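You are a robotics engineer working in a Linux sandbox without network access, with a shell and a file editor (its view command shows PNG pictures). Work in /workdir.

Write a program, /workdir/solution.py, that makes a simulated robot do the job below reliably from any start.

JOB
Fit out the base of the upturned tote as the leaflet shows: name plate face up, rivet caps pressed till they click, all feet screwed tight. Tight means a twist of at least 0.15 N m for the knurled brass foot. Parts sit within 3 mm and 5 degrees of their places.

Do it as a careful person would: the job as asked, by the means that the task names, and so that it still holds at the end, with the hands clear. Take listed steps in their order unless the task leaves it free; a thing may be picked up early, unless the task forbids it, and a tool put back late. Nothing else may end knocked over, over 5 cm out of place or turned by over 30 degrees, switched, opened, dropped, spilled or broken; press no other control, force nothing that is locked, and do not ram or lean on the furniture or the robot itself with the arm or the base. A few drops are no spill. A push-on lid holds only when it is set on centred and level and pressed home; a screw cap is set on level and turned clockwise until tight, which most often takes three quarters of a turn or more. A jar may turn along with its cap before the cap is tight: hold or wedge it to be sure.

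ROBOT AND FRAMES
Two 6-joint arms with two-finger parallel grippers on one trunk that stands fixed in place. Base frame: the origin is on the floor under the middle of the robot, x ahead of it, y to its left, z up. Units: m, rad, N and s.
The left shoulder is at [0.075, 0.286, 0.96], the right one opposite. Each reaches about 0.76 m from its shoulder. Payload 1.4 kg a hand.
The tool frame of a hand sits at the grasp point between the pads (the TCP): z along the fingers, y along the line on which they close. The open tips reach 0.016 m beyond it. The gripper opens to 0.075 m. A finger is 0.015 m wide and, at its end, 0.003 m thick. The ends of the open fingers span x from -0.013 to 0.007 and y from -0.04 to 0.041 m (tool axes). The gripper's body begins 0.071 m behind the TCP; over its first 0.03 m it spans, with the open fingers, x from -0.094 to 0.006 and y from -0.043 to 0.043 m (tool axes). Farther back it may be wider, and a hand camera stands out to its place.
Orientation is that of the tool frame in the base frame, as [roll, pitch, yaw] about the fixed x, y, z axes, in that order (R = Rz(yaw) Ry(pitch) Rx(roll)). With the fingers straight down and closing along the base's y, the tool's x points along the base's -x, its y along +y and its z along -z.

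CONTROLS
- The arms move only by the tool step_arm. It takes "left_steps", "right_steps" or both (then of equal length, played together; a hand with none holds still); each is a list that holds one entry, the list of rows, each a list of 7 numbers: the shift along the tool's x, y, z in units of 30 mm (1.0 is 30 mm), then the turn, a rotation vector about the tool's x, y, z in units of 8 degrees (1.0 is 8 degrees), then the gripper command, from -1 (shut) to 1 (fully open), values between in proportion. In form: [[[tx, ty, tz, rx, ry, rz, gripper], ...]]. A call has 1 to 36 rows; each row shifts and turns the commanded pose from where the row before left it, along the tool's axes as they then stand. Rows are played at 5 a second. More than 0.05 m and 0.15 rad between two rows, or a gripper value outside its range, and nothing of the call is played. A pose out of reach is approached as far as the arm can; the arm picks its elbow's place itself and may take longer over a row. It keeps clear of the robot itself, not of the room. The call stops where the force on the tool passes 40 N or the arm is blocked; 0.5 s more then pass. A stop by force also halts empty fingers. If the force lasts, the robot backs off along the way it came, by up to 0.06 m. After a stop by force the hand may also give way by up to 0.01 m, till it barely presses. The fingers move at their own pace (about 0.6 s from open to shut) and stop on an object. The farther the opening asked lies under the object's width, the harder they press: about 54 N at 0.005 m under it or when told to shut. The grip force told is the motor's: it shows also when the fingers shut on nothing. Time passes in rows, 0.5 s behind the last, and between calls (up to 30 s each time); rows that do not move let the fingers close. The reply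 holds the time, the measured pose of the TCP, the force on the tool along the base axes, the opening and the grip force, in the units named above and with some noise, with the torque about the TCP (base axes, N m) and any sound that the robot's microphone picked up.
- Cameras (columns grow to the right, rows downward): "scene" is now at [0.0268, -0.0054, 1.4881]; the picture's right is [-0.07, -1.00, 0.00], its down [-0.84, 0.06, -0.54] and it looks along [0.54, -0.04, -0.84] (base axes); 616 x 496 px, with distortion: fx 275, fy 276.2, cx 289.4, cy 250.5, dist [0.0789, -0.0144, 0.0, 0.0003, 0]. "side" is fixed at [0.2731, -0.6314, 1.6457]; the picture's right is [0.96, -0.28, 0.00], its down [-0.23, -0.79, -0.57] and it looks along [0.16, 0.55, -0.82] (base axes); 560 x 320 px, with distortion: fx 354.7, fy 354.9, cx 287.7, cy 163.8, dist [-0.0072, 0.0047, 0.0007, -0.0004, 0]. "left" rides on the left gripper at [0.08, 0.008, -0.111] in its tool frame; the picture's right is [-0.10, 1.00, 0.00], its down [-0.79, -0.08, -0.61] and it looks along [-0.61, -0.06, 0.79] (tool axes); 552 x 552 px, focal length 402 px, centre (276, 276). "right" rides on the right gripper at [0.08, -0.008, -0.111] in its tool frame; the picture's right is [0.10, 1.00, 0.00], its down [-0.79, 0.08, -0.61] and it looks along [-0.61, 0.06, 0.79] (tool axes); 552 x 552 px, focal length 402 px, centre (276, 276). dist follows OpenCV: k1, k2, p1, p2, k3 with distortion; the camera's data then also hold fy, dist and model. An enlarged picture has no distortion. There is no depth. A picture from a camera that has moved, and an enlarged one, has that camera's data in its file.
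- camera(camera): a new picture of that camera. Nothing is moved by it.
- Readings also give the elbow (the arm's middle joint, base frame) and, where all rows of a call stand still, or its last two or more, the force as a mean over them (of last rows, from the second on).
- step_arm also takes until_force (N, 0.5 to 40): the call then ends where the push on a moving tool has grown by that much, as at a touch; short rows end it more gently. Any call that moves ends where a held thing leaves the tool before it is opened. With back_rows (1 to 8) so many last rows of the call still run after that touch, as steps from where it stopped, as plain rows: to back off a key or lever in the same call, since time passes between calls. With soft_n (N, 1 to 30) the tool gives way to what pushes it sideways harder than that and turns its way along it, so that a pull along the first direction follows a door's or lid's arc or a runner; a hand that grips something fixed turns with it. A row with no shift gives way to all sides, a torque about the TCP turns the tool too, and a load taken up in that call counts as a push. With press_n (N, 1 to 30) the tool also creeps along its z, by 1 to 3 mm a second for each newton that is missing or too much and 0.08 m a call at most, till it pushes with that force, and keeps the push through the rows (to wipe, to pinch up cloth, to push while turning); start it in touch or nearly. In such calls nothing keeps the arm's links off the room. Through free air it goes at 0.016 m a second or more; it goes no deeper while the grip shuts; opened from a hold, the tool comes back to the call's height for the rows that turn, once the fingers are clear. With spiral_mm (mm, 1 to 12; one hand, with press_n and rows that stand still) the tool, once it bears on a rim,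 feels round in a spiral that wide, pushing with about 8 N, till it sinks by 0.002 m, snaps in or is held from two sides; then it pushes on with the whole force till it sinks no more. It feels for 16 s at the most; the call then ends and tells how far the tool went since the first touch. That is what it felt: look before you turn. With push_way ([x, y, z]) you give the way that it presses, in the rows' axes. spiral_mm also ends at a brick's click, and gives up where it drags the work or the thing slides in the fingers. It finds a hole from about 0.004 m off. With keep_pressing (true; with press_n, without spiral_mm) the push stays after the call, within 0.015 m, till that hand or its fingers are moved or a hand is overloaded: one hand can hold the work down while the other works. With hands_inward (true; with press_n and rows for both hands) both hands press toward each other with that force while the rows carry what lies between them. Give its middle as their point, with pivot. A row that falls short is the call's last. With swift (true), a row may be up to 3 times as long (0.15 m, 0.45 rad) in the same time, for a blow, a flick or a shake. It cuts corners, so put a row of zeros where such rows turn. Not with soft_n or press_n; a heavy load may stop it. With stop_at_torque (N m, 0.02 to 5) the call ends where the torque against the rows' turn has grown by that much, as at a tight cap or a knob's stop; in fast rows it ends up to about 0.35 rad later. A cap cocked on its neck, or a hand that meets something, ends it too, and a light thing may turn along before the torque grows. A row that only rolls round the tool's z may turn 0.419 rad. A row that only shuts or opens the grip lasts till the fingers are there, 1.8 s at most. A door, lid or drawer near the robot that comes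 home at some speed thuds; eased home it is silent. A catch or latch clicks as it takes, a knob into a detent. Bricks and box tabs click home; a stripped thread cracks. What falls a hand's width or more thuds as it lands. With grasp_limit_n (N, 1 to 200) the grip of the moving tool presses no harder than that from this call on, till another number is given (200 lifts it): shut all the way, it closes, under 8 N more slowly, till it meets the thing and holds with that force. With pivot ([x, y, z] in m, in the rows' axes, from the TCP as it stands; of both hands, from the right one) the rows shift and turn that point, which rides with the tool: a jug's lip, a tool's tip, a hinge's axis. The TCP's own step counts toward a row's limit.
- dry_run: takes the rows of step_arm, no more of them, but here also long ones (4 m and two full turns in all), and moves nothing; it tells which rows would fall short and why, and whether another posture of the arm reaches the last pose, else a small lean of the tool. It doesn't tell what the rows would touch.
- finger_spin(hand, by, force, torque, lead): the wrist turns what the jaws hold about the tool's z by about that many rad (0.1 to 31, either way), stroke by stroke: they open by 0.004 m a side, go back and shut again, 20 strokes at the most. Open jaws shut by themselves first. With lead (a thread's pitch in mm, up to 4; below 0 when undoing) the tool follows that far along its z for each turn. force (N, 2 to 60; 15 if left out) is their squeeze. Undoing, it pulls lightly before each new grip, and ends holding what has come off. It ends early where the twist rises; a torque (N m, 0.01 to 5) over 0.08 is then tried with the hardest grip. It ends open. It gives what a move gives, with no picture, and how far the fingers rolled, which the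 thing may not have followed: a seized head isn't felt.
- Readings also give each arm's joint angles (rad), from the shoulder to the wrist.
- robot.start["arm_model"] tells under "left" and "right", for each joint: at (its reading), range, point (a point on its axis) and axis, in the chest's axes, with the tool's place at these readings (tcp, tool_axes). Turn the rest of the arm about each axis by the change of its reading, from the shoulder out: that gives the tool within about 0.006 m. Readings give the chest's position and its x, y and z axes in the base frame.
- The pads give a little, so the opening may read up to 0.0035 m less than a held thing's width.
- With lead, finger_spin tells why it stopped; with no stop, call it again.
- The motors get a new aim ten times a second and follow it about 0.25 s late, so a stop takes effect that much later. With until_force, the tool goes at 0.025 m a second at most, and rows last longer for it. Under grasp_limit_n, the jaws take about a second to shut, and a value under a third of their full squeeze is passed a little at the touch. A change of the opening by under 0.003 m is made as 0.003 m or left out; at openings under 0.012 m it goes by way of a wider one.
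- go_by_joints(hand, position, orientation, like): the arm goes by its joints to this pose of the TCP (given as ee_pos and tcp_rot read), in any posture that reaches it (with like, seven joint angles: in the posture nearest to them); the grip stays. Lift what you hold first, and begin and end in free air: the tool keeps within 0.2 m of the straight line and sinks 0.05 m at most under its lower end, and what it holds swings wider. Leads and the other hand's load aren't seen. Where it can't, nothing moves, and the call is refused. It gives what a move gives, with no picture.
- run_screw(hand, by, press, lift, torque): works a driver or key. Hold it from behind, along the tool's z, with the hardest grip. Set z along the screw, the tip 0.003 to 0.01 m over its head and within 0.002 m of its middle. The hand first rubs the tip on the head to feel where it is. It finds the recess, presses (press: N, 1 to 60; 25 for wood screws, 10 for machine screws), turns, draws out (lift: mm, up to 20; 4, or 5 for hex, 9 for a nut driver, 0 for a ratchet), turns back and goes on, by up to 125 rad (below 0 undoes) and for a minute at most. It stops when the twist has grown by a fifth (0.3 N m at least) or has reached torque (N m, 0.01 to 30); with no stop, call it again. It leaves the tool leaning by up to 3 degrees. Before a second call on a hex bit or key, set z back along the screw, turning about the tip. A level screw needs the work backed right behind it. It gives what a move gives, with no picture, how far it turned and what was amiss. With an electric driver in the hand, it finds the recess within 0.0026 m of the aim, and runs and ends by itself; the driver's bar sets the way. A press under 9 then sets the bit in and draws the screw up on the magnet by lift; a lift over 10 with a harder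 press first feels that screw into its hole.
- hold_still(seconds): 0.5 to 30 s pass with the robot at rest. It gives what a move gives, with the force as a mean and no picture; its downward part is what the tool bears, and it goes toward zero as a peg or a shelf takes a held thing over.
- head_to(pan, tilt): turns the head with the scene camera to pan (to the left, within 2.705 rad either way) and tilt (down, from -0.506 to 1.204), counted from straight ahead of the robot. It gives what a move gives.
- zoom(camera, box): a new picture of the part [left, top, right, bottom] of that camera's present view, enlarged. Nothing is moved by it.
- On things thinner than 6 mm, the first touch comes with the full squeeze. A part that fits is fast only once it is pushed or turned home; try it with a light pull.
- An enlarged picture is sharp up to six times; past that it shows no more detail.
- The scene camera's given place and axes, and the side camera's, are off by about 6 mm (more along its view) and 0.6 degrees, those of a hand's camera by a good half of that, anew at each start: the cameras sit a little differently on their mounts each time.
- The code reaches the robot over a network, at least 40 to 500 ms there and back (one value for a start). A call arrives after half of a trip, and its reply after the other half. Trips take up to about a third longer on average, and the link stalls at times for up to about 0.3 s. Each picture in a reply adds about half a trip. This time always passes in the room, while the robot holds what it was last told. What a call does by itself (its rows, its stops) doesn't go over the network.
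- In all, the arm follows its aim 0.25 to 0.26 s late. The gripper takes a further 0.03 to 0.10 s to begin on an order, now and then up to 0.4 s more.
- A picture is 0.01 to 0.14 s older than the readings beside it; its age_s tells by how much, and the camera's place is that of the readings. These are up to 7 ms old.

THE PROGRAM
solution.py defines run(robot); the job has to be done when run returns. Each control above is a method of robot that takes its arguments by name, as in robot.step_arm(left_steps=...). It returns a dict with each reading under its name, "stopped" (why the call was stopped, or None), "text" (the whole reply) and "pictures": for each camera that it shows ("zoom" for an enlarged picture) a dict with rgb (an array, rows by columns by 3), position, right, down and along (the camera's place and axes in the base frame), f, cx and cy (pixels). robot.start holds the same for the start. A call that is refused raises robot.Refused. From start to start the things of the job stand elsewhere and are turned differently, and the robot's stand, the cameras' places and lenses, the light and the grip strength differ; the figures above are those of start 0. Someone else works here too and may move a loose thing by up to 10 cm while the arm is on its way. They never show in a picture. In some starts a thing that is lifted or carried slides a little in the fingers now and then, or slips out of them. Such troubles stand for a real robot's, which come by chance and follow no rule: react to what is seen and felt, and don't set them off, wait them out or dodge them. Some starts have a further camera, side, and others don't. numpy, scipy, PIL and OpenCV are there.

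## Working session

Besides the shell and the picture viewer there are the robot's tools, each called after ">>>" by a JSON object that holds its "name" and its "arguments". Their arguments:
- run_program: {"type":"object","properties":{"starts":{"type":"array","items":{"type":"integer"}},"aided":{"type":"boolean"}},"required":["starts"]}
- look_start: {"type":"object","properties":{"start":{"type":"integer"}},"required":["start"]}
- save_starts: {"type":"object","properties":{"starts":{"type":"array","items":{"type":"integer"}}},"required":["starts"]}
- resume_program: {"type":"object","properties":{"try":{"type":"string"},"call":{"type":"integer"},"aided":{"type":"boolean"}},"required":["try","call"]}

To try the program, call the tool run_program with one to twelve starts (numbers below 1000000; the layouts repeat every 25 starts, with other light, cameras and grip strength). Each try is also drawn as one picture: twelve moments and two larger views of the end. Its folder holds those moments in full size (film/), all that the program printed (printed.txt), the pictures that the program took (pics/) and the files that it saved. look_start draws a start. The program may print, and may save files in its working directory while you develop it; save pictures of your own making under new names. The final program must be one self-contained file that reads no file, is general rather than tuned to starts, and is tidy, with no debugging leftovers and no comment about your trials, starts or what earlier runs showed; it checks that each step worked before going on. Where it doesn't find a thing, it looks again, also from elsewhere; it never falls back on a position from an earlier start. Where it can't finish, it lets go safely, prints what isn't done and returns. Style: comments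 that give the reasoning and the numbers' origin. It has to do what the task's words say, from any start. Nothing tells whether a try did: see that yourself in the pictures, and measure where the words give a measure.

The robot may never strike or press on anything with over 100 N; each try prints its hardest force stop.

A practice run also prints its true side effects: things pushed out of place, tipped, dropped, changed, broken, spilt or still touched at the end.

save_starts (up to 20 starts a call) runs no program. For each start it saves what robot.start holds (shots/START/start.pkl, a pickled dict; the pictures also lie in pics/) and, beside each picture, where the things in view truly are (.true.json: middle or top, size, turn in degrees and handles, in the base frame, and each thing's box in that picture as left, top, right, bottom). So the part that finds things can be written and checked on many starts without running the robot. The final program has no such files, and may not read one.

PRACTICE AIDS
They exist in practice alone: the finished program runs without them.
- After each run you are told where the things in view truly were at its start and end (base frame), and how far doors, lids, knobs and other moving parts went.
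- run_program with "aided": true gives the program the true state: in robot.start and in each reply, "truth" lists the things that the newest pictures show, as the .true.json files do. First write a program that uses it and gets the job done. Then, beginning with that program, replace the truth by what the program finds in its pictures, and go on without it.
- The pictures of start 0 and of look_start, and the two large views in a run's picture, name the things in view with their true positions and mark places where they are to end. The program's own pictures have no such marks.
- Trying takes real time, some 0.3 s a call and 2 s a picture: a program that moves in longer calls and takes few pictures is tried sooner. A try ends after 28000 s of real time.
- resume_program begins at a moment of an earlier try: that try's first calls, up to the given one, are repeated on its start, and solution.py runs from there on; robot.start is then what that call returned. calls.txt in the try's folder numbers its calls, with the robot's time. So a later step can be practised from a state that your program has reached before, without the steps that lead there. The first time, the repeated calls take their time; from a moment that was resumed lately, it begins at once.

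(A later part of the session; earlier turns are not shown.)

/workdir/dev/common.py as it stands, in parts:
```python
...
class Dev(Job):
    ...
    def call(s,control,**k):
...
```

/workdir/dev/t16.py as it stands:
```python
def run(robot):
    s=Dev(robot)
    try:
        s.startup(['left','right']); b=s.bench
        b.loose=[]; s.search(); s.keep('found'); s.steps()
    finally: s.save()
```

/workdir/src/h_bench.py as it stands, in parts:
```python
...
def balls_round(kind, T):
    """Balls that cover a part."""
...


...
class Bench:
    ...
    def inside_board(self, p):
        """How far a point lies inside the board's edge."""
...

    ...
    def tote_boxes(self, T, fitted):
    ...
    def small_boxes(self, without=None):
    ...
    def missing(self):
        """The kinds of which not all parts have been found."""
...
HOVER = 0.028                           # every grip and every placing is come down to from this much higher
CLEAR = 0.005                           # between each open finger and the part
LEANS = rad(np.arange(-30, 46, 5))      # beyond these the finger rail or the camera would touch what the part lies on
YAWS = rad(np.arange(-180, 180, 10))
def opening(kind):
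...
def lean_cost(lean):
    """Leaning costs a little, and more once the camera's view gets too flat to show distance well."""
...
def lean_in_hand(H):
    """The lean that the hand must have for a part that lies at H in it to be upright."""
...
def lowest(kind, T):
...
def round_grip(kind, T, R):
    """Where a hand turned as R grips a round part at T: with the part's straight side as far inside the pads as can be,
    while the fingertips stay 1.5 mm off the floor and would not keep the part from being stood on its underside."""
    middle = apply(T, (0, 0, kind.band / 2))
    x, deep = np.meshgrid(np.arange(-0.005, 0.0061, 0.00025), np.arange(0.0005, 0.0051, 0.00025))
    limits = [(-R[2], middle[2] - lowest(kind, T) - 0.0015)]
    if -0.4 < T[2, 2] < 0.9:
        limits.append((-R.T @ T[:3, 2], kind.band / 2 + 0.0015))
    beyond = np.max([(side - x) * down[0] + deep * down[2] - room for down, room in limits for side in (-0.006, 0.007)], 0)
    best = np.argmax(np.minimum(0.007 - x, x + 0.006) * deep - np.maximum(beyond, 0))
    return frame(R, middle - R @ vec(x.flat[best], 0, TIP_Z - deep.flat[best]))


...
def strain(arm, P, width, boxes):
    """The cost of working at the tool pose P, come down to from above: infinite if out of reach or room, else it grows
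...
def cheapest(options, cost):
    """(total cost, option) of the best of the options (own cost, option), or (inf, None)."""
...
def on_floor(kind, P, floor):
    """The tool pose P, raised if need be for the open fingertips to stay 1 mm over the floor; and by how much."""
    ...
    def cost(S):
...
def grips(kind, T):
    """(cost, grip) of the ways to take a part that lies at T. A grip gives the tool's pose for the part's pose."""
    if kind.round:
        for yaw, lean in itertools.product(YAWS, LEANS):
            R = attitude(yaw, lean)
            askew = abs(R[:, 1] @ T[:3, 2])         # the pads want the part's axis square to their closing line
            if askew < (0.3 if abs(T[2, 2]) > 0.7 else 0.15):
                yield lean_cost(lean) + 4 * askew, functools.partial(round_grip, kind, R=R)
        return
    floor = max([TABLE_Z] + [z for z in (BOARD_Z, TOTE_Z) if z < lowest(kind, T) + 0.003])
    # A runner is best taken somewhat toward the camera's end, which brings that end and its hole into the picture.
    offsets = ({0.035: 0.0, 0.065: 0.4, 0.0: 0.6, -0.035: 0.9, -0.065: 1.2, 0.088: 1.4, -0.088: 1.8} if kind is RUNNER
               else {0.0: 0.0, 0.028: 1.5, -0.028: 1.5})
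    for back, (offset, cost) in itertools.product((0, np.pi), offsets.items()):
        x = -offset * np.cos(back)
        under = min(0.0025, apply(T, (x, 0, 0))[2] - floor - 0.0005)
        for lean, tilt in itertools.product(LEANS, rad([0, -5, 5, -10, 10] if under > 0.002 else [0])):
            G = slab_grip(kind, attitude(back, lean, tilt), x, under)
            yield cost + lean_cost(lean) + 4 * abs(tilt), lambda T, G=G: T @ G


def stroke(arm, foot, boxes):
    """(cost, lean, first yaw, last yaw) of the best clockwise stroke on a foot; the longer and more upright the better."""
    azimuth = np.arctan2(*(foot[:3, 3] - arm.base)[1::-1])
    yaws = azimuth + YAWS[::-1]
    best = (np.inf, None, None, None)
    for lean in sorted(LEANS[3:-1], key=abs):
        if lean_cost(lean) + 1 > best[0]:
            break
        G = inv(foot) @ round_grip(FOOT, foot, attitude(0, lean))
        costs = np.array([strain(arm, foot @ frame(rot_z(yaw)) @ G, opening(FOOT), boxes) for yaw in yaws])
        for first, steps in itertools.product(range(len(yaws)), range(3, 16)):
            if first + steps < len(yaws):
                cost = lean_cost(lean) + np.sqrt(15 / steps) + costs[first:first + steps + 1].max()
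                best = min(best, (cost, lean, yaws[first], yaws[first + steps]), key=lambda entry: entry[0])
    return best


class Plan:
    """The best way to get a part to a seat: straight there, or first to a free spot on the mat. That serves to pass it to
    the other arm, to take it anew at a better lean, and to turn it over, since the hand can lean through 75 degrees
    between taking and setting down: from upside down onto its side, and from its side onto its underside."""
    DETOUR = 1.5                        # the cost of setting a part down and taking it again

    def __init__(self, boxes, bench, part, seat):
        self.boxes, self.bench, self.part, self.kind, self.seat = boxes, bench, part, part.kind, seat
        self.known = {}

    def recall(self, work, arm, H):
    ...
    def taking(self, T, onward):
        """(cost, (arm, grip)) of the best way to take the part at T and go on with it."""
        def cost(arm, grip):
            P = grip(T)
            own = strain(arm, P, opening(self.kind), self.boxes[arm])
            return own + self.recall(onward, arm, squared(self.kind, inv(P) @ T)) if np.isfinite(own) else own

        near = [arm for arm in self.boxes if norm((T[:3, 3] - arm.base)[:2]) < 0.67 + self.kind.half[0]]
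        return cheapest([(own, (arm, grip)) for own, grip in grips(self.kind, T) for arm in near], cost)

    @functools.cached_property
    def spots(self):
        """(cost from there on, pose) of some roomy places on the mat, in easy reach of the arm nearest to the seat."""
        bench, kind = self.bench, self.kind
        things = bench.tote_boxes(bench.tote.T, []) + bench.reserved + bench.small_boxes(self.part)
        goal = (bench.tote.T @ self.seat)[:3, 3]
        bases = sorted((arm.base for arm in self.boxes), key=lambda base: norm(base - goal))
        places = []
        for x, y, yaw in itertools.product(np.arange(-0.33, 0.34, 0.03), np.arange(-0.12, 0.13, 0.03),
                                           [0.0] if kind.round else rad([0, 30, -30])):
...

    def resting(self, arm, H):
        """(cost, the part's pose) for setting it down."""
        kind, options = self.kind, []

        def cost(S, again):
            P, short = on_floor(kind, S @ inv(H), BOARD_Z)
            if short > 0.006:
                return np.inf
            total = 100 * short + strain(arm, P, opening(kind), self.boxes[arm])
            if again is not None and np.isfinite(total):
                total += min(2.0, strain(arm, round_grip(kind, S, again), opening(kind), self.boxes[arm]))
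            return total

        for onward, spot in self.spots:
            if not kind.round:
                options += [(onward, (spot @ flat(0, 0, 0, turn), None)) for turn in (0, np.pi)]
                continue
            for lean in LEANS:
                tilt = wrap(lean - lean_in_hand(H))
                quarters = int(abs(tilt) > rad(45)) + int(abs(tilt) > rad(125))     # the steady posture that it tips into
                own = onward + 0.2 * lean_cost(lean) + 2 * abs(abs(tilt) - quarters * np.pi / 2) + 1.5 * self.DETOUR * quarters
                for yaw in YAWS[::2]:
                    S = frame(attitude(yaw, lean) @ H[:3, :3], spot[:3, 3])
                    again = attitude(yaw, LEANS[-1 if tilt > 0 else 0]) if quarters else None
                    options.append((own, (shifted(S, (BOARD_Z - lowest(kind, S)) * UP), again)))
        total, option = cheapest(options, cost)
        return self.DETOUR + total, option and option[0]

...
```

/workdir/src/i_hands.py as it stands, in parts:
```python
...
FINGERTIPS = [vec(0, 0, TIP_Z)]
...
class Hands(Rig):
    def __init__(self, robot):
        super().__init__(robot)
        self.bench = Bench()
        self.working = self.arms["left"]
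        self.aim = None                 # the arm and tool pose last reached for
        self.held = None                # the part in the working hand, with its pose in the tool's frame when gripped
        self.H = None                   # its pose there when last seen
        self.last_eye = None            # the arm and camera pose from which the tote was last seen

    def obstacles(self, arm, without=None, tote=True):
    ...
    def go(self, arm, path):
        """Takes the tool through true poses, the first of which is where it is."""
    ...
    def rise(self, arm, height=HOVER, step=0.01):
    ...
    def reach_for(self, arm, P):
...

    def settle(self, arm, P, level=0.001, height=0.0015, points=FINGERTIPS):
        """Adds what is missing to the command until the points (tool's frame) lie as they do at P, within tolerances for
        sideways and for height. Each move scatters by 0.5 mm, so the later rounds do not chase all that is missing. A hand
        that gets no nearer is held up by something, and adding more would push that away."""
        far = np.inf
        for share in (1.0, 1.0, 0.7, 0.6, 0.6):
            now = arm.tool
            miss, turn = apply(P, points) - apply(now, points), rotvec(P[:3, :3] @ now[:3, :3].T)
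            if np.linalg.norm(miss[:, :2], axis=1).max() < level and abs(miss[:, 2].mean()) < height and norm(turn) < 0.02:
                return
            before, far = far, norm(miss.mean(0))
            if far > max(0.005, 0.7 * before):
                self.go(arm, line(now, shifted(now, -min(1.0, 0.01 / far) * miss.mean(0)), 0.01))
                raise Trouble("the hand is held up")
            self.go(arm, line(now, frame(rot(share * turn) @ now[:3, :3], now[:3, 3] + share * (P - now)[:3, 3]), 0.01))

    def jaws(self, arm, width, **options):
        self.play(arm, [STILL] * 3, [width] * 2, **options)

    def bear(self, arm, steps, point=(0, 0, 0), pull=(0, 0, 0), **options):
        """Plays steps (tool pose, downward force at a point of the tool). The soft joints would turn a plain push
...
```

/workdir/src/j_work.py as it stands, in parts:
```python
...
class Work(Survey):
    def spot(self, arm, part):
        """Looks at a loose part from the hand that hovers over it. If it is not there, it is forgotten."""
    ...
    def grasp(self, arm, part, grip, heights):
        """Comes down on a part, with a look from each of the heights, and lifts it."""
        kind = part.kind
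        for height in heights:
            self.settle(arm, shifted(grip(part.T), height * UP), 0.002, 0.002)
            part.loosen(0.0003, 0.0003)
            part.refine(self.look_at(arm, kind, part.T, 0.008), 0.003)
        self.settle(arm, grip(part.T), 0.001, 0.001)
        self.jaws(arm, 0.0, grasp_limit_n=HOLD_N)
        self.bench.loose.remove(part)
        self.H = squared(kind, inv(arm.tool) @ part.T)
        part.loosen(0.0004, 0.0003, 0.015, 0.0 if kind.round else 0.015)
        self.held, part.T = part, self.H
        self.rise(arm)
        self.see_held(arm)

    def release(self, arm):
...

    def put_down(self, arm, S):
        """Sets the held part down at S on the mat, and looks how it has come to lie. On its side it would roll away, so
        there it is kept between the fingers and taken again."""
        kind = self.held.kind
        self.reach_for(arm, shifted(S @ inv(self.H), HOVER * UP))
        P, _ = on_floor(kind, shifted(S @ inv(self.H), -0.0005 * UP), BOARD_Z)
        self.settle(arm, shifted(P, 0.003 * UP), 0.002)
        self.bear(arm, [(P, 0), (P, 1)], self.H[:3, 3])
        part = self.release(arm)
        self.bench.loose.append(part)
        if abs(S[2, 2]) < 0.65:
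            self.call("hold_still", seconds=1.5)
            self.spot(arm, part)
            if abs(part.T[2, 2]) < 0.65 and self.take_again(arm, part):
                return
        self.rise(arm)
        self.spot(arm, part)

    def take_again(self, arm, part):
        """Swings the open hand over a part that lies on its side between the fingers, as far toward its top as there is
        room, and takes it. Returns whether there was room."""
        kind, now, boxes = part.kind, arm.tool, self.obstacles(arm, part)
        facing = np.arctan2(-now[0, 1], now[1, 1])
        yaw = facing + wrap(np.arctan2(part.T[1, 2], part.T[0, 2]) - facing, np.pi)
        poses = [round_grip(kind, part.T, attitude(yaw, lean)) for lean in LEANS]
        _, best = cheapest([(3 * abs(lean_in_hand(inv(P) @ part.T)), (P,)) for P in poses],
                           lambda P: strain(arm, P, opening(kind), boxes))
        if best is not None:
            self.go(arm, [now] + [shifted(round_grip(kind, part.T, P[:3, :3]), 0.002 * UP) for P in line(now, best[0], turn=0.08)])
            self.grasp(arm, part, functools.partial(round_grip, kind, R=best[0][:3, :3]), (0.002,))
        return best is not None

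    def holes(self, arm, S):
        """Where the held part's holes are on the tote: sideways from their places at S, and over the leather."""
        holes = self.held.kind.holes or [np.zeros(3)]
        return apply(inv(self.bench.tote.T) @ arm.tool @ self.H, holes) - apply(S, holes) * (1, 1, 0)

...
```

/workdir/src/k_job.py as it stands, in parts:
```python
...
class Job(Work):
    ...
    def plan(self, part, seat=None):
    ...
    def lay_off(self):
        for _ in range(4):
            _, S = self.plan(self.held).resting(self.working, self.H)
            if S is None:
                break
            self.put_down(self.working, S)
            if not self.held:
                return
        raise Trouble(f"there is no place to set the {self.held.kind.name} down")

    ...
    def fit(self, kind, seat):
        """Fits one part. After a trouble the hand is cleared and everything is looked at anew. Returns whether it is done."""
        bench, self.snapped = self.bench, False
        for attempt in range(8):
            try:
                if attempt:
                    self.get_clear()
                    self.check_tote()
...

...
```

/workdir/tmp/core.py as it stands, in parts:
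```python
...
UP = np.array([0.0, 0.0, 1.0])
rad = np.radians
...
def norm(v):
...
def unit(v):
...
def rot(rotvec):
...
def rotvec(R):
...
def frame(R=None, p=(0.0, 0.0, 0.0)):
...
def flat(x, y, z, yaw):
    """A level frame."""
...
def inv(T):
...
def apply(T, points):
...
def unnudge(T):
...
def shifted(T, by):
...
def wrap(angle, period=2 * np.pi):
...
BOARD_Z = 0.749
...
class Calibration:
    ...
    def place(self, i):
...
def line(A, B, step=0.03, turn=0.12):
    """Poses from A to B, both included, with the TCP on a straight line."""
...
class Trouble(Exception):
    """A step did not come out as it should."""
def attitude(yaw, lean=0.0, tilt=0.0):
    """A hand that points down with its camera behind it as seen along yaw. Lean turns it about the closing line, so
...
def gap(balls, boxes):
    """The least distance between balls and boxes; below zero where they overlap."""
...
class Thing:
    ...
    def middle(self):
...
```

```bash
cd /workdir && python3 - <<'E'
def sub(path,*pairs):
    s=open(path).read()
    for a,b in pairs:
        assert s.count(a)==1,(path,a,s.count(a))
        s=s.replace(a,b)
    open(path,'w').write(s)
s=open('src/i_hands.py').read()
a=s.index("    def settle("); b=s.index("    def jaws(")
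s=s[:a]+'''    def settle(self, arm, P, level=0.001, height=0.0015, points=FINGERTIPS):
        """Adds what is missing to the command until the points (tool's frame) lie as they do at P, within tolerances for
        sideways and for height. Moves scatter, so the later rounds do not chase all that is missing. A hand that has
        fallen 12 mm behind, more than friction explains, is held up by something; adding more would push that away."""
        behind = np.zeros(3)
        for share in (1.0, 1.0, 0.7, 0.6, 0.6):
            now = arm.tool
            miss, turn = apply(P, points) - apply(now, points), rotvec(P[:3, :3] @ now[:3, :3].T)
            if np.linalg.norm(miss[:, :2], axis=1).max() < level and abs(miss[:, 2].mean()) < height and norm(turn) < 0.02:
                return
            if behind @ unit(miss.mean(0)) > 0.012:
                self.go(arm, line(now, shifted(now, -behind), 0.01))
                raise Trouble("the hand is held up")
            goal = frame(rot(share * turn) @ now[:3, :3], now[:3, 3] + share * (P - now)[:3, 3])
            self.go(arm, line(now, goal, 0.01))
            behind += (goal - arm.tool)[:3, 3]

'''+s[b:]
open('src/i_hands.py','w').write(s)

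sub('src/h_bench.py',
("LEANS = rad(np.arange(-30, 46, 5))","LEANS = rad(np.arange(-35, 46, 5))"),
("for lean in sorted(LEANS[3:-1], key=abs):","for lean in sorted(LEANS[4:-1], key=abs):"),
("    limits = [(-R[2], middle[2] - lowest(kind, T) - 0.0015)]","    limits = [(-R[2], middle[2] - lowest(kind, T) - 0.0015 - abs(R[2, 1]) * (opening(kind) / 2 + 0.003))]"),
("""        for yaw, lean in itertools.product(YAWS, LEANS):
            R = attitude(yaw, lean)
""","""        for yaw, lean, tilt in itertools.product(YAWS, LEANS, rad([0, -10, 10])):      # tilting gains 4 cm of room
            R = attitude(yaw, lean, tilt)
"""),
("yield lean_cost(lean) + 4 * askew, functools","yield lean_cost(lean) + 4 * askew + 4 * abs(tilt), functools"),
("since the hand can lean through 75 degrees","since the hand can lean through 80 degrees"),
("""                quarters = int(abs(tilt) > rad(45)) + int(abs(tilt) > rad(125))     # the steady posture that it tips into
                own = onward + 0.2 * lean_cost(lean) + 2 * abs(abs(tilt) - quarters * np.pi / 2) + 1.5 * self.DETOUR * quarters
""","""                # It tips into a steady posture. From about 110 degrees on, its heavy top takes it all the way over.
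                quarters = int(abs(tilt) > rad(45)) + int(abs(tilt) > rad(107))
                own = onward + 0.2 * lean_cost(lean) + 2 * abs(abs(tilt) - quarters * np.pi / 2) + 1.5 * self.DETOUR * quarters
                own += 10 * max(0.0, abs(tilt) - rad(100)) * (quarters == 1)
"""),
("for onward, spot in self.spots:","for onward, spot in self.spots(arm):"),
)
s=open('src/h_bench.py').read()
a=s.index("    @functools.cached_property\n    def spots"); b=s.index("    def resting(")
s=s[:a]+'''    def spots(self, arm):
        """(cost from there on, pose) of some roomy places on the mat, in easy reach of an arm and of the one nearest to
        the seat. Reach is easiest at 0.36 m."""
        if arm in self.known:
            return self.known[arm]
        bench, kind = self.bench, self.kind
        things = bench.tote_boxes(bench.tote.T, []) + bench.reserved + bench.small_boxes(self.part)
        nearest = min(self.boxes, key=lambda other: norm(other.base - (bench.tote.T @ self.seat)[:3, 3]))
        places = []
        for x, y, yaw in itertools.product(np.arange(-0.33, 0.34, 0.03), np.arange(-0.12, 0.13, 0.03),
                                           [0.0] if kind.round else rad([0, 30, -30])):
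            T = bench.board @ flat(x, y, 0, yaw)
            balls = balls_round(kind, T)
            room = min(gap(balls, things), 0.03 + min(bench.inside_board(p) for p in balls[:, :3]) - kind.half[1])
            if room > 0.035 or not kind.round and room > 0.012:
                awkward = sum(abs(norm((T[:3, 3] - either.base)[:2]) - 0.36) for either in (arm, nearest))
                places.append((3 * awkward + 10 * max(0.0, 0.08 - room), T))
        chosen = self.known[arm] = []
        for own, T in sorted(places, key=lambda place: place[0]):
            if len(chosen) < 7 and all(norm(unnudge(inv(T) @ other) * (1, 1, 1, 0, 0, 0.1)) > 0.05 for _, other in chosen):
                chosen.append((own / 3 + self.taking(T, self.seating)[0], T))
        return chosen

'''+s[b:]
open('src/h_bench.py','w').write(s)

s=open('src/j_work.py').read()
a=s.index("    def put_down("); b=s.index("    def holes(")
s=s[:a]+'''    def put_down(self, arm, S):
        """Sets the held part down at S, and looks how it has come to lie. On its side it would roll away, so there it is
        kept between the fingers, looked at with the hand upright, and taken again from as far toward its top as can be."""
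        kind = self.held.kind
        self.reach_for(arm, shifted(S @ inv(self.H), HOVER * UP))
        P, _ = on_floor(kind, shifted(S @ inv(self.H), -0.0005 * UP), min(BOARD_Z, lowest(kind, S)))
        self.settle(arm, shifted(P, 0.003 * UP), 0.002)
        self.bear(arm, [(P, 0), (P, 1)], self.H[:3, 3])
        part = self.release(arm)
        self.bench.loose.append(part)
        if abs(S[2, 2]) < 0.65:
            self.call("hold_still", seconds=1.0)
            self.swing_round(arm, part, lambda P: abs(P[2, 0]))
            self.spot(arm, part)
            grip = abs(part.T[2, 2]) < 0.65 and self.swing_round(arm, part, lambda P: abs(lean_in_hand(inv(P) @ part.T)))
            if grip:
                return self.grasp(arm, part, grip, (0.002,))
        self.rise(arm)
        self.spot(arm, part)

    def swing_round(self, arm, part, cost):
        """Swings the open hand round a part that lies on its side between the fingers, to the grip whose tool pose costs
        least. Returns that grip, or None if there is no room."""
        kind, now, boxes = part.kind, arm.tool, self.obstacles(arm, part)
        facing = np.arctan2(-now[0, 1], now[1, 1])
        yaw = facing + wrap(np.arctan2(part.T[1, 2], part.T[0, 2]) - facing, np.pi)
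        poses = [round_grip(kind, part.T, attitude(yaw, lean)) for lean in LEANS]
        _, best = cheapest([(3 * cost(P), (P,)) for P in poses], lambda P: strain(arm, P, opening(kind), boxes))
        if best is None:
            return None
        self.go(arm, [now] + [shifted(round_grip(kind, part.T, P[:3, :3]), 0.002 * UP) for P in line(now, best[0], turn=0.08)])
        return functools.partial(round_grip, kind, R=best[0][:3, :3])

'''+s[b:]
open('src/j_work.py','w').write(s)
sub('src/j_work.py',("        self.held, part.T = part, self.H\n","        self.held, self.taken_from, part.T = part, part.T, self.H\n"))
sub('src/i_hands.py',("        self.H = None                   # its pose there when last seen\n","        self.H = None                   # its pose there when last seen\n        self.taken_from = None          # and where it lay before\n"))
sub('src/k_job.py',("""            _, S = self.plan(self.held).resting(self.working, self.H)
            if S is None:
                break
            self.put_down(self.working, S)
""","""            _, S = self.plan(self.held).resting(self.working, self.H)
            self.put_down(self.working, self.taken_from if S is None else S)
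"""),('''raise Trouble(f"there is no place to set the {self.held.kind.name} down")''','''raise Trouble(f"the {self.held.kind.name} does not come to stand")'''),
("for attempt in range(8):","for attempt in range(12):"))
E
python3 tools/build.py dev/common.py dev/t16.py; (OMP_NUM_THREADS=1 python3 tmp/sim1.py 3 9 > tmp/s_a.txt 2>&1 & OMP_NUM_THREADS=1 python3 tmp/sim1.py 0 1 > tmp/s_b.txt 2>&1; wait); cut -c1-260 tmp/s_a.txt tmp/s_b.txt
```

```text
layout 3
   places [40.0, 26.0, 25.5, 31.0, 12.0, 25.4, 30.7, 43.8]
   room [-0.026 -0.026] 0
   aside foot [0.369 0.101 0.749] 0.0 0.09 False
   aside foot [0.641 0.024 0.74 ] inf 3.13 False
   aside foot [ 0.611 -0.103  0.749] inf 1.12 False
   aside cap [ 0.356 -0.127  0.749] 0.0 0.16 False
   aside foot [0.369 0.101 0.749] 0.09 0.09 False
   aside foot [0.641 0.024 0.74 ] 3.13 3.13 False
   aside foot [ 0.457 -0.32   0.749] 0.0 0.0 False
   aside foot [ 0.611 -0.103  0.749] 1.12 1.12 False
   aside cap [ 0.356 -0.127  0.749] 0.16 0.16 False
   aside cap [ 0.533 -0.307  0.749] 0.0 0.0 False
   room time 80
   plate 0s r [ 0.55 -0.24] tilt 0 grip 0.0 lean 25 seat 0.3
   cap 4s r [ 0.53 -0.31] tilt 0 grip 0.0 lean 20 seat 0.1
   cap 2s r [ 0.36 -0.13] tilt 0 grip 0.0 lean -20 seat 0.1
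   runner 8s l [0.49 0.26] tilt 0 grip 0.0 lean 35 seat 1.0
   runner 1s l [0.55 0.26] tilt 0 grip 0.0 lean 30 seat 0.4
   foot 15s l [0.37 0.1 ] tilt 0 grip 0.0 lean -20 seat 0.3 | stroke 1.5 lean 30 by 100
   foot 10s r [ 0.46 -0.32] tilt 0 grip 0.0 lean -5 seat 0.0 | stroke 1.2 lean 25 by 140
   foot 9s r [ 0.61 -0.1 ] tilt 0 grip 0.7 lean 30 seat 0.2 | stroke 1.1 lean 10 by 150
   foot 14s l [0.64 0.02] tilt 0 grip 0.6 lean 45 seat 0.7 | stroke 1.0 lean 0 by 150
layout 9
   places [24.4, 25.5, 26.3, 26.7, 9.9, 10.7, 29.7, 14.1]
   room [-0.026 -0.026] 0
   aside foot [ 0.585 -0.01   0.746] inf 1.78 False
   aside foot [ 0.418 -0.272  0.749] 0.56 inf True
   put at [ 0.381 -0.417]
   aside foot [ 0.561 -0.229  0.749] 0.79 0.0 False
   aside cap [ 0.598 -0.101  0.75 ] 0.83 0.71 False
   aside cap [ 0.444 -0.376  0.749] 0.0 0.0 False
   aside foot [ 0.585 -0.01   0.746] 1.78 1.78 False
   aside foot [ 0.561 -0.229  0.749] 0.0 0.0 False
   aside cap [ 0.598 -0.101  0.75 ] 0.71 0.71 False
   aside cap [ 0.444 -0.376  0.749] 0.0 0.0 False
   room time 67
   plate 0s r [ 0.49 -0.34] tilt 0 grip 0.0 lean -20 seat 0.3
   cap 7s r [ 0.44 -0.38] tilt 0 grip 0.0 lean -0 seat 0.0
   cap 65s r [ 0.6 -0.1] tilt 180 grip 0.4 lean -150 DOWN 6.3 | r [ 0.41 -0.36] tilt 180 grip 0.0 lean -135 DOWN 5.2 | r [ 0.5  -0.42] tilt 92 grip 0.0 lean 67 DOWN 2.5 | r [ 0.41 -0.36] tilt 0 grip 0.0 lean -0 seat 0.0
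   runner 10s l [0.52 0.16] tilt 0 grip 0.0 lean 35 seat 1.2
   runner 1s l [0.45 0.16] tilt 0 grip 0.0 lean 30 seat 0.4
   foot 9s r [ 0.56 -0.23] tilt 0 grip 0.0 lean -5 seat 0.0 | stroke 1.2 lean 25 by 140
   foot 6s r [ 0.38 -0.42] tilt 0 grip 0.0 lean -0 seat 0.0 | stroke 1.0 lean 5 by 150
   foot 8s r [0.39 0.25] tilt 0 grip 0.4 lean 40 seat 0.5 | stroke 1.0 lean 0 by 150
   foot 28s l [ 0.59 -0.01] tilt 36 grip 0.3 lean 65 DOWN 2.6 | r [0.32 0.07] tilt 0 grip 0.0 lean -0 seat 0.0 | stroke 1.0 lean 0 by 150
layout 0
   places [18.8, 14.7, 9.6, 9.2, 9.9, 9.1, 11.1, 16.3, 15.1, 17.9]
   room [-0.026 -0.026] -15
   aside foot [ 0.333 -0.077  0.749] 0.0 0.08 False
   aside foot [ 0.317 -0.142  0.745] 0.03 0.13 False
   aside foot [ 0.475 -0.211  0.749] 0.0 0.16 False
   aside cap [ 0.503 -0.25   0.749] 0.0 0.0 False
   aside foot [0.303 0.128 0.756] 0.0 0.0 False
   aside foot [ 0.333 -0.077  0.749] 0.08 0.08 False
   aside foot [ 0.317 -0.142  0.745] 0.13 0.13 False
   aside foot [ 0.475 -0.211  0.749] 0.16 0.16 False
   aside cap [ 0.503 -0.25   0.749] 0.0 0.0 False
   room time 29
   plate 1s r [ 0.54 -0.34] tilt 0 grip 0.0 lean 25 seat 0.3
   cap 5s r [ 0.5  -0.25] tilt 0 grip 0.0 lean 30 seat 0.2
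   cap 1s r [ 0.5  -0.44] tilt 0 grip 0.0 lean -5 seat 0.0
   runner 5s l [0.5  0.17] tilt 0 grip 0.0 lean 35 seat 0.5
   runner 6s l [0.57 0.16] tilt 0 grip 0.3 lean 40 seat 1.5
   foot 28s r [ 0.33 -0.08] tilt 0 grip 0.0 lean 40 seat 0.6 | stroke 2.6 lean 40 by 60
   foot 22s r [ 0.48 -0.21] tilt 0 grip 0.0 lean 35 seat 0.3 | stroke 2.0 lean 40 by 80
   foot 13s r [ 0.32 -0.14] tilt 32 grip 0.0 lean -7 seat 0.0 | stroke 1.1 lean 15 by 150
   foot 41s r [0.3  0.13] tilt 180 grip 0.4 lean -135 DOWN 4.2 | r [ 0.4  -0.38] tilt 92 grip 0.0 lean -47 seat 1.1 | stroke 1.0 lean 5 by 150
layout 1
   places [40.0, 5.2, 6.9, 7.1, 7.4, 10.4, 8.8, 26.5]
   room [-0.037  0.   ] 0
   aside foot [ 0.585 -0.091  0.749] inf 0.41 False
   aside foot [ 0.418 -0.277  0.749] 0.0 0.0 False
   aside cap [ 0.597 -0.007  0.749] inf 0.7 False
   aside foot [ 0.585 -0.091  0.749] 0.41 0.41 False
   aside foot [ 0.418 -0.277  0.749] 0.0 0.0 False
   aside cap [ 0.597 -0.007  0.749] 0.7 0.7 False
   room time 40
   plate 0s r [ 0.52 -0.31] tilt 0 grip 0.0 lean 10 seat 0.3
   cap 3s r [ 0.48 -0.41] tilt 0 grip 0.0 lean -0 seat 0.0
   cap 2s l [ 0.6  -0.01] tilt 0 grip 0.3 lean 35 seat 0.3
   runner 6s l [0.47 0.19] tilt 0 grip 0.0 lean 35 seat 0.8
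   runner 1s l [0.54 0.19] tilt 0 grip 0.0 lean 30 seat 0.4
   foot 12s l [0.37 0.24] tilt 0 grip 0.0 lean 25 seat 0.1 | stroke 1.4 lean 30 by 100
   foot 5s r [ 0.42 -0.28] tilt 0 grip 0.0 lean -0 seat 0.0 | stroke 1.1 lean 10 by 150
   foot 8s r [ 0.58 -0.09] tilt 0 grip 0.2 lean 30 seat 0.2 | stroke 1.0 lean 5 by 150
   foot 3s l [0.6  0.25] tilt 0 grip 0.0 lean 35 seat 0.4 | stroke 1.0 lean 0 by 150
```

```bash
cd /workdir && ls && wc -l src/*.py && cat tools/build.py && cat dev/common.py dev/t16.py
```

```text
__pycache__
dev
lib.py
pics
runs
shots
solution.py
src
src_bak1
src_bak2
src_bak3
src_bak4
start0
tmp
tools
    77 src/a_geom.py
    27 src/b_dims.py
   215 src/c_view.py
   220 src/d_arm.py
    70 src/e_rig.py
   110 src/f_move.py
   200 src/g_parts.py
   365 src/h_bench.py
   174 src/i_hands.py
   230 src/i_survey.py
   309 src/j_work.py
   250 src/k_job.py
  2247 total
import glob,sys
src=''.join(open(f).read() for f in sorted(glob.glob('/workdir/src/*.py')))
open('/workdir/tmp/core.py','w').write(src)
if len(sys.argv)>1:
    src+='\n\n'+''.join(open(f).read() for f in sys.argv[1:])
open('/workdir/solution.py','w').write(src)
import pickle, time
np.set_printoptions(precision=4,suppress=True,linewidth=200)
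class Spy:
    """keeps the truth and the pictures"""
    def __init__(s,robot): s.r=robot; s.start=robot.start; s.Refused=robot.Refused; s.things=list(robot.start.get('truth') or []); s.n=0; s.pic=None
    def __getattr__(s,name):
        def f(**k):
            r=getattr(s.r,name)(**k); s.n+=1
            if r.get('truth'): s.things=r['truth']
            if r.get('pictures'): s.pic=list(r['pictures'].values())[0]
            return r
        return f
def draw(kind,view,T,img=None,col=(0,255,0),k=1):
    img=cv2.resize(view.rgb[...,::-1],None,fx=k,fy=k,interpolation=cv2.INTER_CUBIC) if img is None else img
    C=inv(view.T)@T
    for u,v in np.clip((view.pixels(apply(C,outline(kind,view,C)[0]))+0.5)*k-0.5,-1e4,1e4): cv2.circle(img,(int(u*16),int(v*16)),10,col,-1,cv2.LINE_AA,4)
    return img
class Dev(Job):
    verbose=False
    def __init__(s,robot):
        super().__init__(Spy(robot)); s.log=[]; s.moves=[]; s.off=s.all=None
    def look(s,camera,box=None):
        view=super().look(camera,box); arm=s.arms.get(camera); s.view=view
        s.log.append(dict(n=s.robot.n,cam=camera,box=box,pic=s.robot.pic,T=view.T,truth=s.robot.things,tote=s.bench.tote and s.bench.tote.T,H=s.H if s.held else None,
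                          M=inv(arm.camera_in_tool) if arm else None,read=arm and arm.read,q=arm and arm.q,way=arm and arm.way,cast=s.casts.get(camera),width=arm.width if arm else None))
        return view
    def note(s,*w):
        if w[0] in ('tote','held','view','bench','sink') and not s.verbose: return
        if w[0]=='dab': w=w+(s.tr(s.held.kind.name,(s.view.T@inv(s.view.stance[0].camera_in_tool))[:3,3]) or [0]*4)[1:4] if isinstance(s.tr(s.held.kind.name),tuple) else w
        print(s.robot.n,*[(x*1000).round(1).tolist() if isinstance(x,np.ndarray) else x for x in w])
    def find(s,name,near=None,things=None):
        L=[t for t in (things or s.robot.things) if name in t['name']]
        if near is not None: L.sort(key=lambda t:norm(np.array(t['centre'])[:2]-near[:2]))
        return L[0] if L else None
    def tr(s,name,near=None):
        t=s.find(name,near); b=s.find('bag')
        if not t or not b: return None
        return name,(apply(inv(flat(*b['centre'][:2],TOTE_Z,rad(b['yaw']))),t['centre'])*1000).round(1).tolist(),round(t['yaw']-b['yaw'],1),t['tilt'],'bag',b['centre'],b['yaw'],b['tilt']
    def say(s,arm,tag=''):
        ex=[l for l in s.reply['text'].split('\n') if not any(l.startswith(x) for x in('time','left_','right_','chest','head','left joints','right joints','stops so'))]
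        T=arm.tool
        print(s.robot.n,tag,s.reply['time'],T[:3,3],'z',T[:3,2].round(3),'yaw',round(np.degrees(np.arctan2(-T[0,1],T[1,1])),1),'F',arm.force,'T',arm.torque,'w',arm.width,arm.squeeze,ex)
    def shot(s,tag):
        v=s.view; img=None
        for k,at in s.bench.landmarks()+s.bench.fitted: img=draw(k,v,s.bench.tote.T@at,img,(255,0,0),k=2)
        if s.held: img=draw(s.held.kind,v,v.T@inv(v.stance[0].camera_in_tool)@s.H,img,k=2)
        cv2.imwrite(f'{s.robot.n:04d}_{tag}.jpg',img)
    def from_truth(s,things):
        b=s.bench; g=lambda n:[t for t in things if n in t['name']]
        t=g('plate')[0]; P=s.off@flat(*t['centre'][:2],REST_Z,rad(t['yaw']))
        b.loose=[Thing(PLATE,P,.004,.001,.005,.02)]+[Thing(RUNNER,s.off@flat(*t['centre'][:2],REST_Z,rad(t['yaw'])),.004,.001,.005,.02) for t in g('runner')]
        for k in (FOOT,CAP):
            for t in g(k.name):
                T=flat(*t['centre'][:2],BOARD_Z if t['centre'][2]>0.751 else TABLE_Z,0)
                if t['tilt']>170: T=T@frame(rot([np.pi,0,0]),(0,0,k.height))
                elif t['tilt']>10:
                    d=np.sign(t['centre'][0]-b.board[0,3]); T=frame(rot([0,d*rad(t['tilt']),0]),t['centre'])@frame(p=(0,0,-k.height/2))
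                b.loose.append(Thing(k,s.off@T,.004,.001,0.005 if t['tilt'] in (0,180) else 0.1,0))
    def startup(s,hands):
        s.all={(t['name'],tuple(t['centre'])):t for t in s.robot.things}
        s.find_bench()
        for h in hands:
            a=s.arms[h]; s.calibrate(a)
            print(h,'misfit',np.round(max(s.calibration.misfits),1))
        for l in s.log: s.all.update({(t['name'],tuple(t['centre'])):t for t in l['truth']})
        s.all=list(s.all.values())
        if s.all:
            t=s.find('bag',None,s.all); T=s.bench.tote.T; T0=flat(*t['centre'][:2],TOTE_Z,heading(T)+wrap(rad(t['yaw'])-heading(T),np.pi))
            s.off=T@inv(T0); s.from_truth(s.all); print(s.robot.n,'off',T[:3,3]-T0[:3,3],heading(s.off))
        s.keep(); pickle.dump(s.calibration,open('cal.pkl','wb')) if 0 else 0
    def keep(s,name='state'):
        d=dict(err={h:a.error for h,a in s.arms.items()},mount={h:a.mount for h,a in s.arms.items()},jaw={h:a.jaw for h,a in s.arms.items()},scene=s.calibration.scene,places=s.calibration.places,off=s.off,all=s.all,
               board=s.bench.board,tote=(s.bench.tote.T,s.bench.tote.covariance),casts=s.casts,loose=[(p.kind.name,p.T,p.covariance) for p in s.bench.loose],fitted=[(k.name,T) for k,T in s.bench.fitted],
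               held=s.held and (s.held.kind.name,s.held.T,s.held.covariance),H=s.H)
        pickle.dump(d,open(name+'.pkl','wb')); print('kept',name,'at call',s.robot.n)
    def save(s): pickle.dump(s.moves,open('moves.pkl','wb')); pickle.dump(s.log,open('log.pkl','wb')); pickle.dump({k:v for k,v in s.robot.start.items()},open('start.pkl','wb'))
    def restore(s,path):
        d=pickle.load(open(f'/workdir/runs/{path}.pkl','rb')); c=s.calibration; b=s.bench; K={k.name:k for k in (FOOT,CAP,PLATE,RUNNER)}
        def thing(n,T,cov): t=Thing(K.get(n),T); t.covariance=cov; return t
        for h,a in s.arms.items(): a.error=d['err'][h]; a.mount=d['mount'][h]; a.jaw=d['jaw'][h]
        c.scene=d['scene']; c.places=d['places']; s.off=d['off']; s.all=d['all']
        b.board=d['board']; b.tote=thing(None,*d['tote']); s.casts=d['casts']; b.loose=[thing(*p) for p in d['loose']]; b.fitted=[(K[n],T) for n,T in d['fitted']]
        s.held=d['held'] and thing(*d['held']); s.H=d['H']
    def finish(s,kind,seat):
        s.shot('set_'+kind.name); super().finish(kind,seat); s.shot('done_'+kind.name)
        print(s.robot.n,'DONE',s.tr(kind.name,(inv(s.off)@s.bench.tote.T@seat)[:3,3]) if s.off is not None else kind.name,'t',s.reply['time'],'cpu',round(time.process_time()))
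    def call(s,control,**k):
        r=super().call(control,**k)
        s.moves.append(dict(n=s.robot.n,control=control,args=k,reply={a:b for a,b in r.items() if a not in('pictures','truth')}))
        odd=[l for l in r['text'].split('\n') if not any(l.startswith(x) for x in('time','left_','right_','chest','head','left joints','right joints','stops so')) and l.strip()]
        if odd and not r['stopped'] and control=='step_arm' and 'heard' not in r['text'].lower(): print(s.robot.n,'ODD',[o[:150] for o in odd])
        if 'heard' in r['text'].lower(): print(s.robot.n,'HEARD',r['text'].lower().split('heard')[1][:60].split('\n')[0])
        if r['stopped'] and 'stop_at_torque' not in k: print(s.robot.n,'STOPPED',r['stopped'])
        return r
    def steps(s):
        for kind,seats in STEPS.items():
            for i,seat in enumerate(s.hardest_first(seats)):
                if any(k is kind and norm((at-seat)[:2,3])<0.005 for k,at in s.bench.fitted): continue
                if not s.fit(kind,seat): print('GAVE UP'); return
                s.keep(f'{kind.name}{i}')
        for a in s.arms.values(): s.park(a)
import os
START=int(os.getcwd().split('start')[-1].split('_')[0]) if 'start' in os.getcwd() else -1
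def run(robot):
    s=Dev(robot)
    try:
        s.startup(['left','right']); b=s.bench
        b.loose=[]; s.search(); s.keep('found'); s.steps()
    finally: s.save()
```

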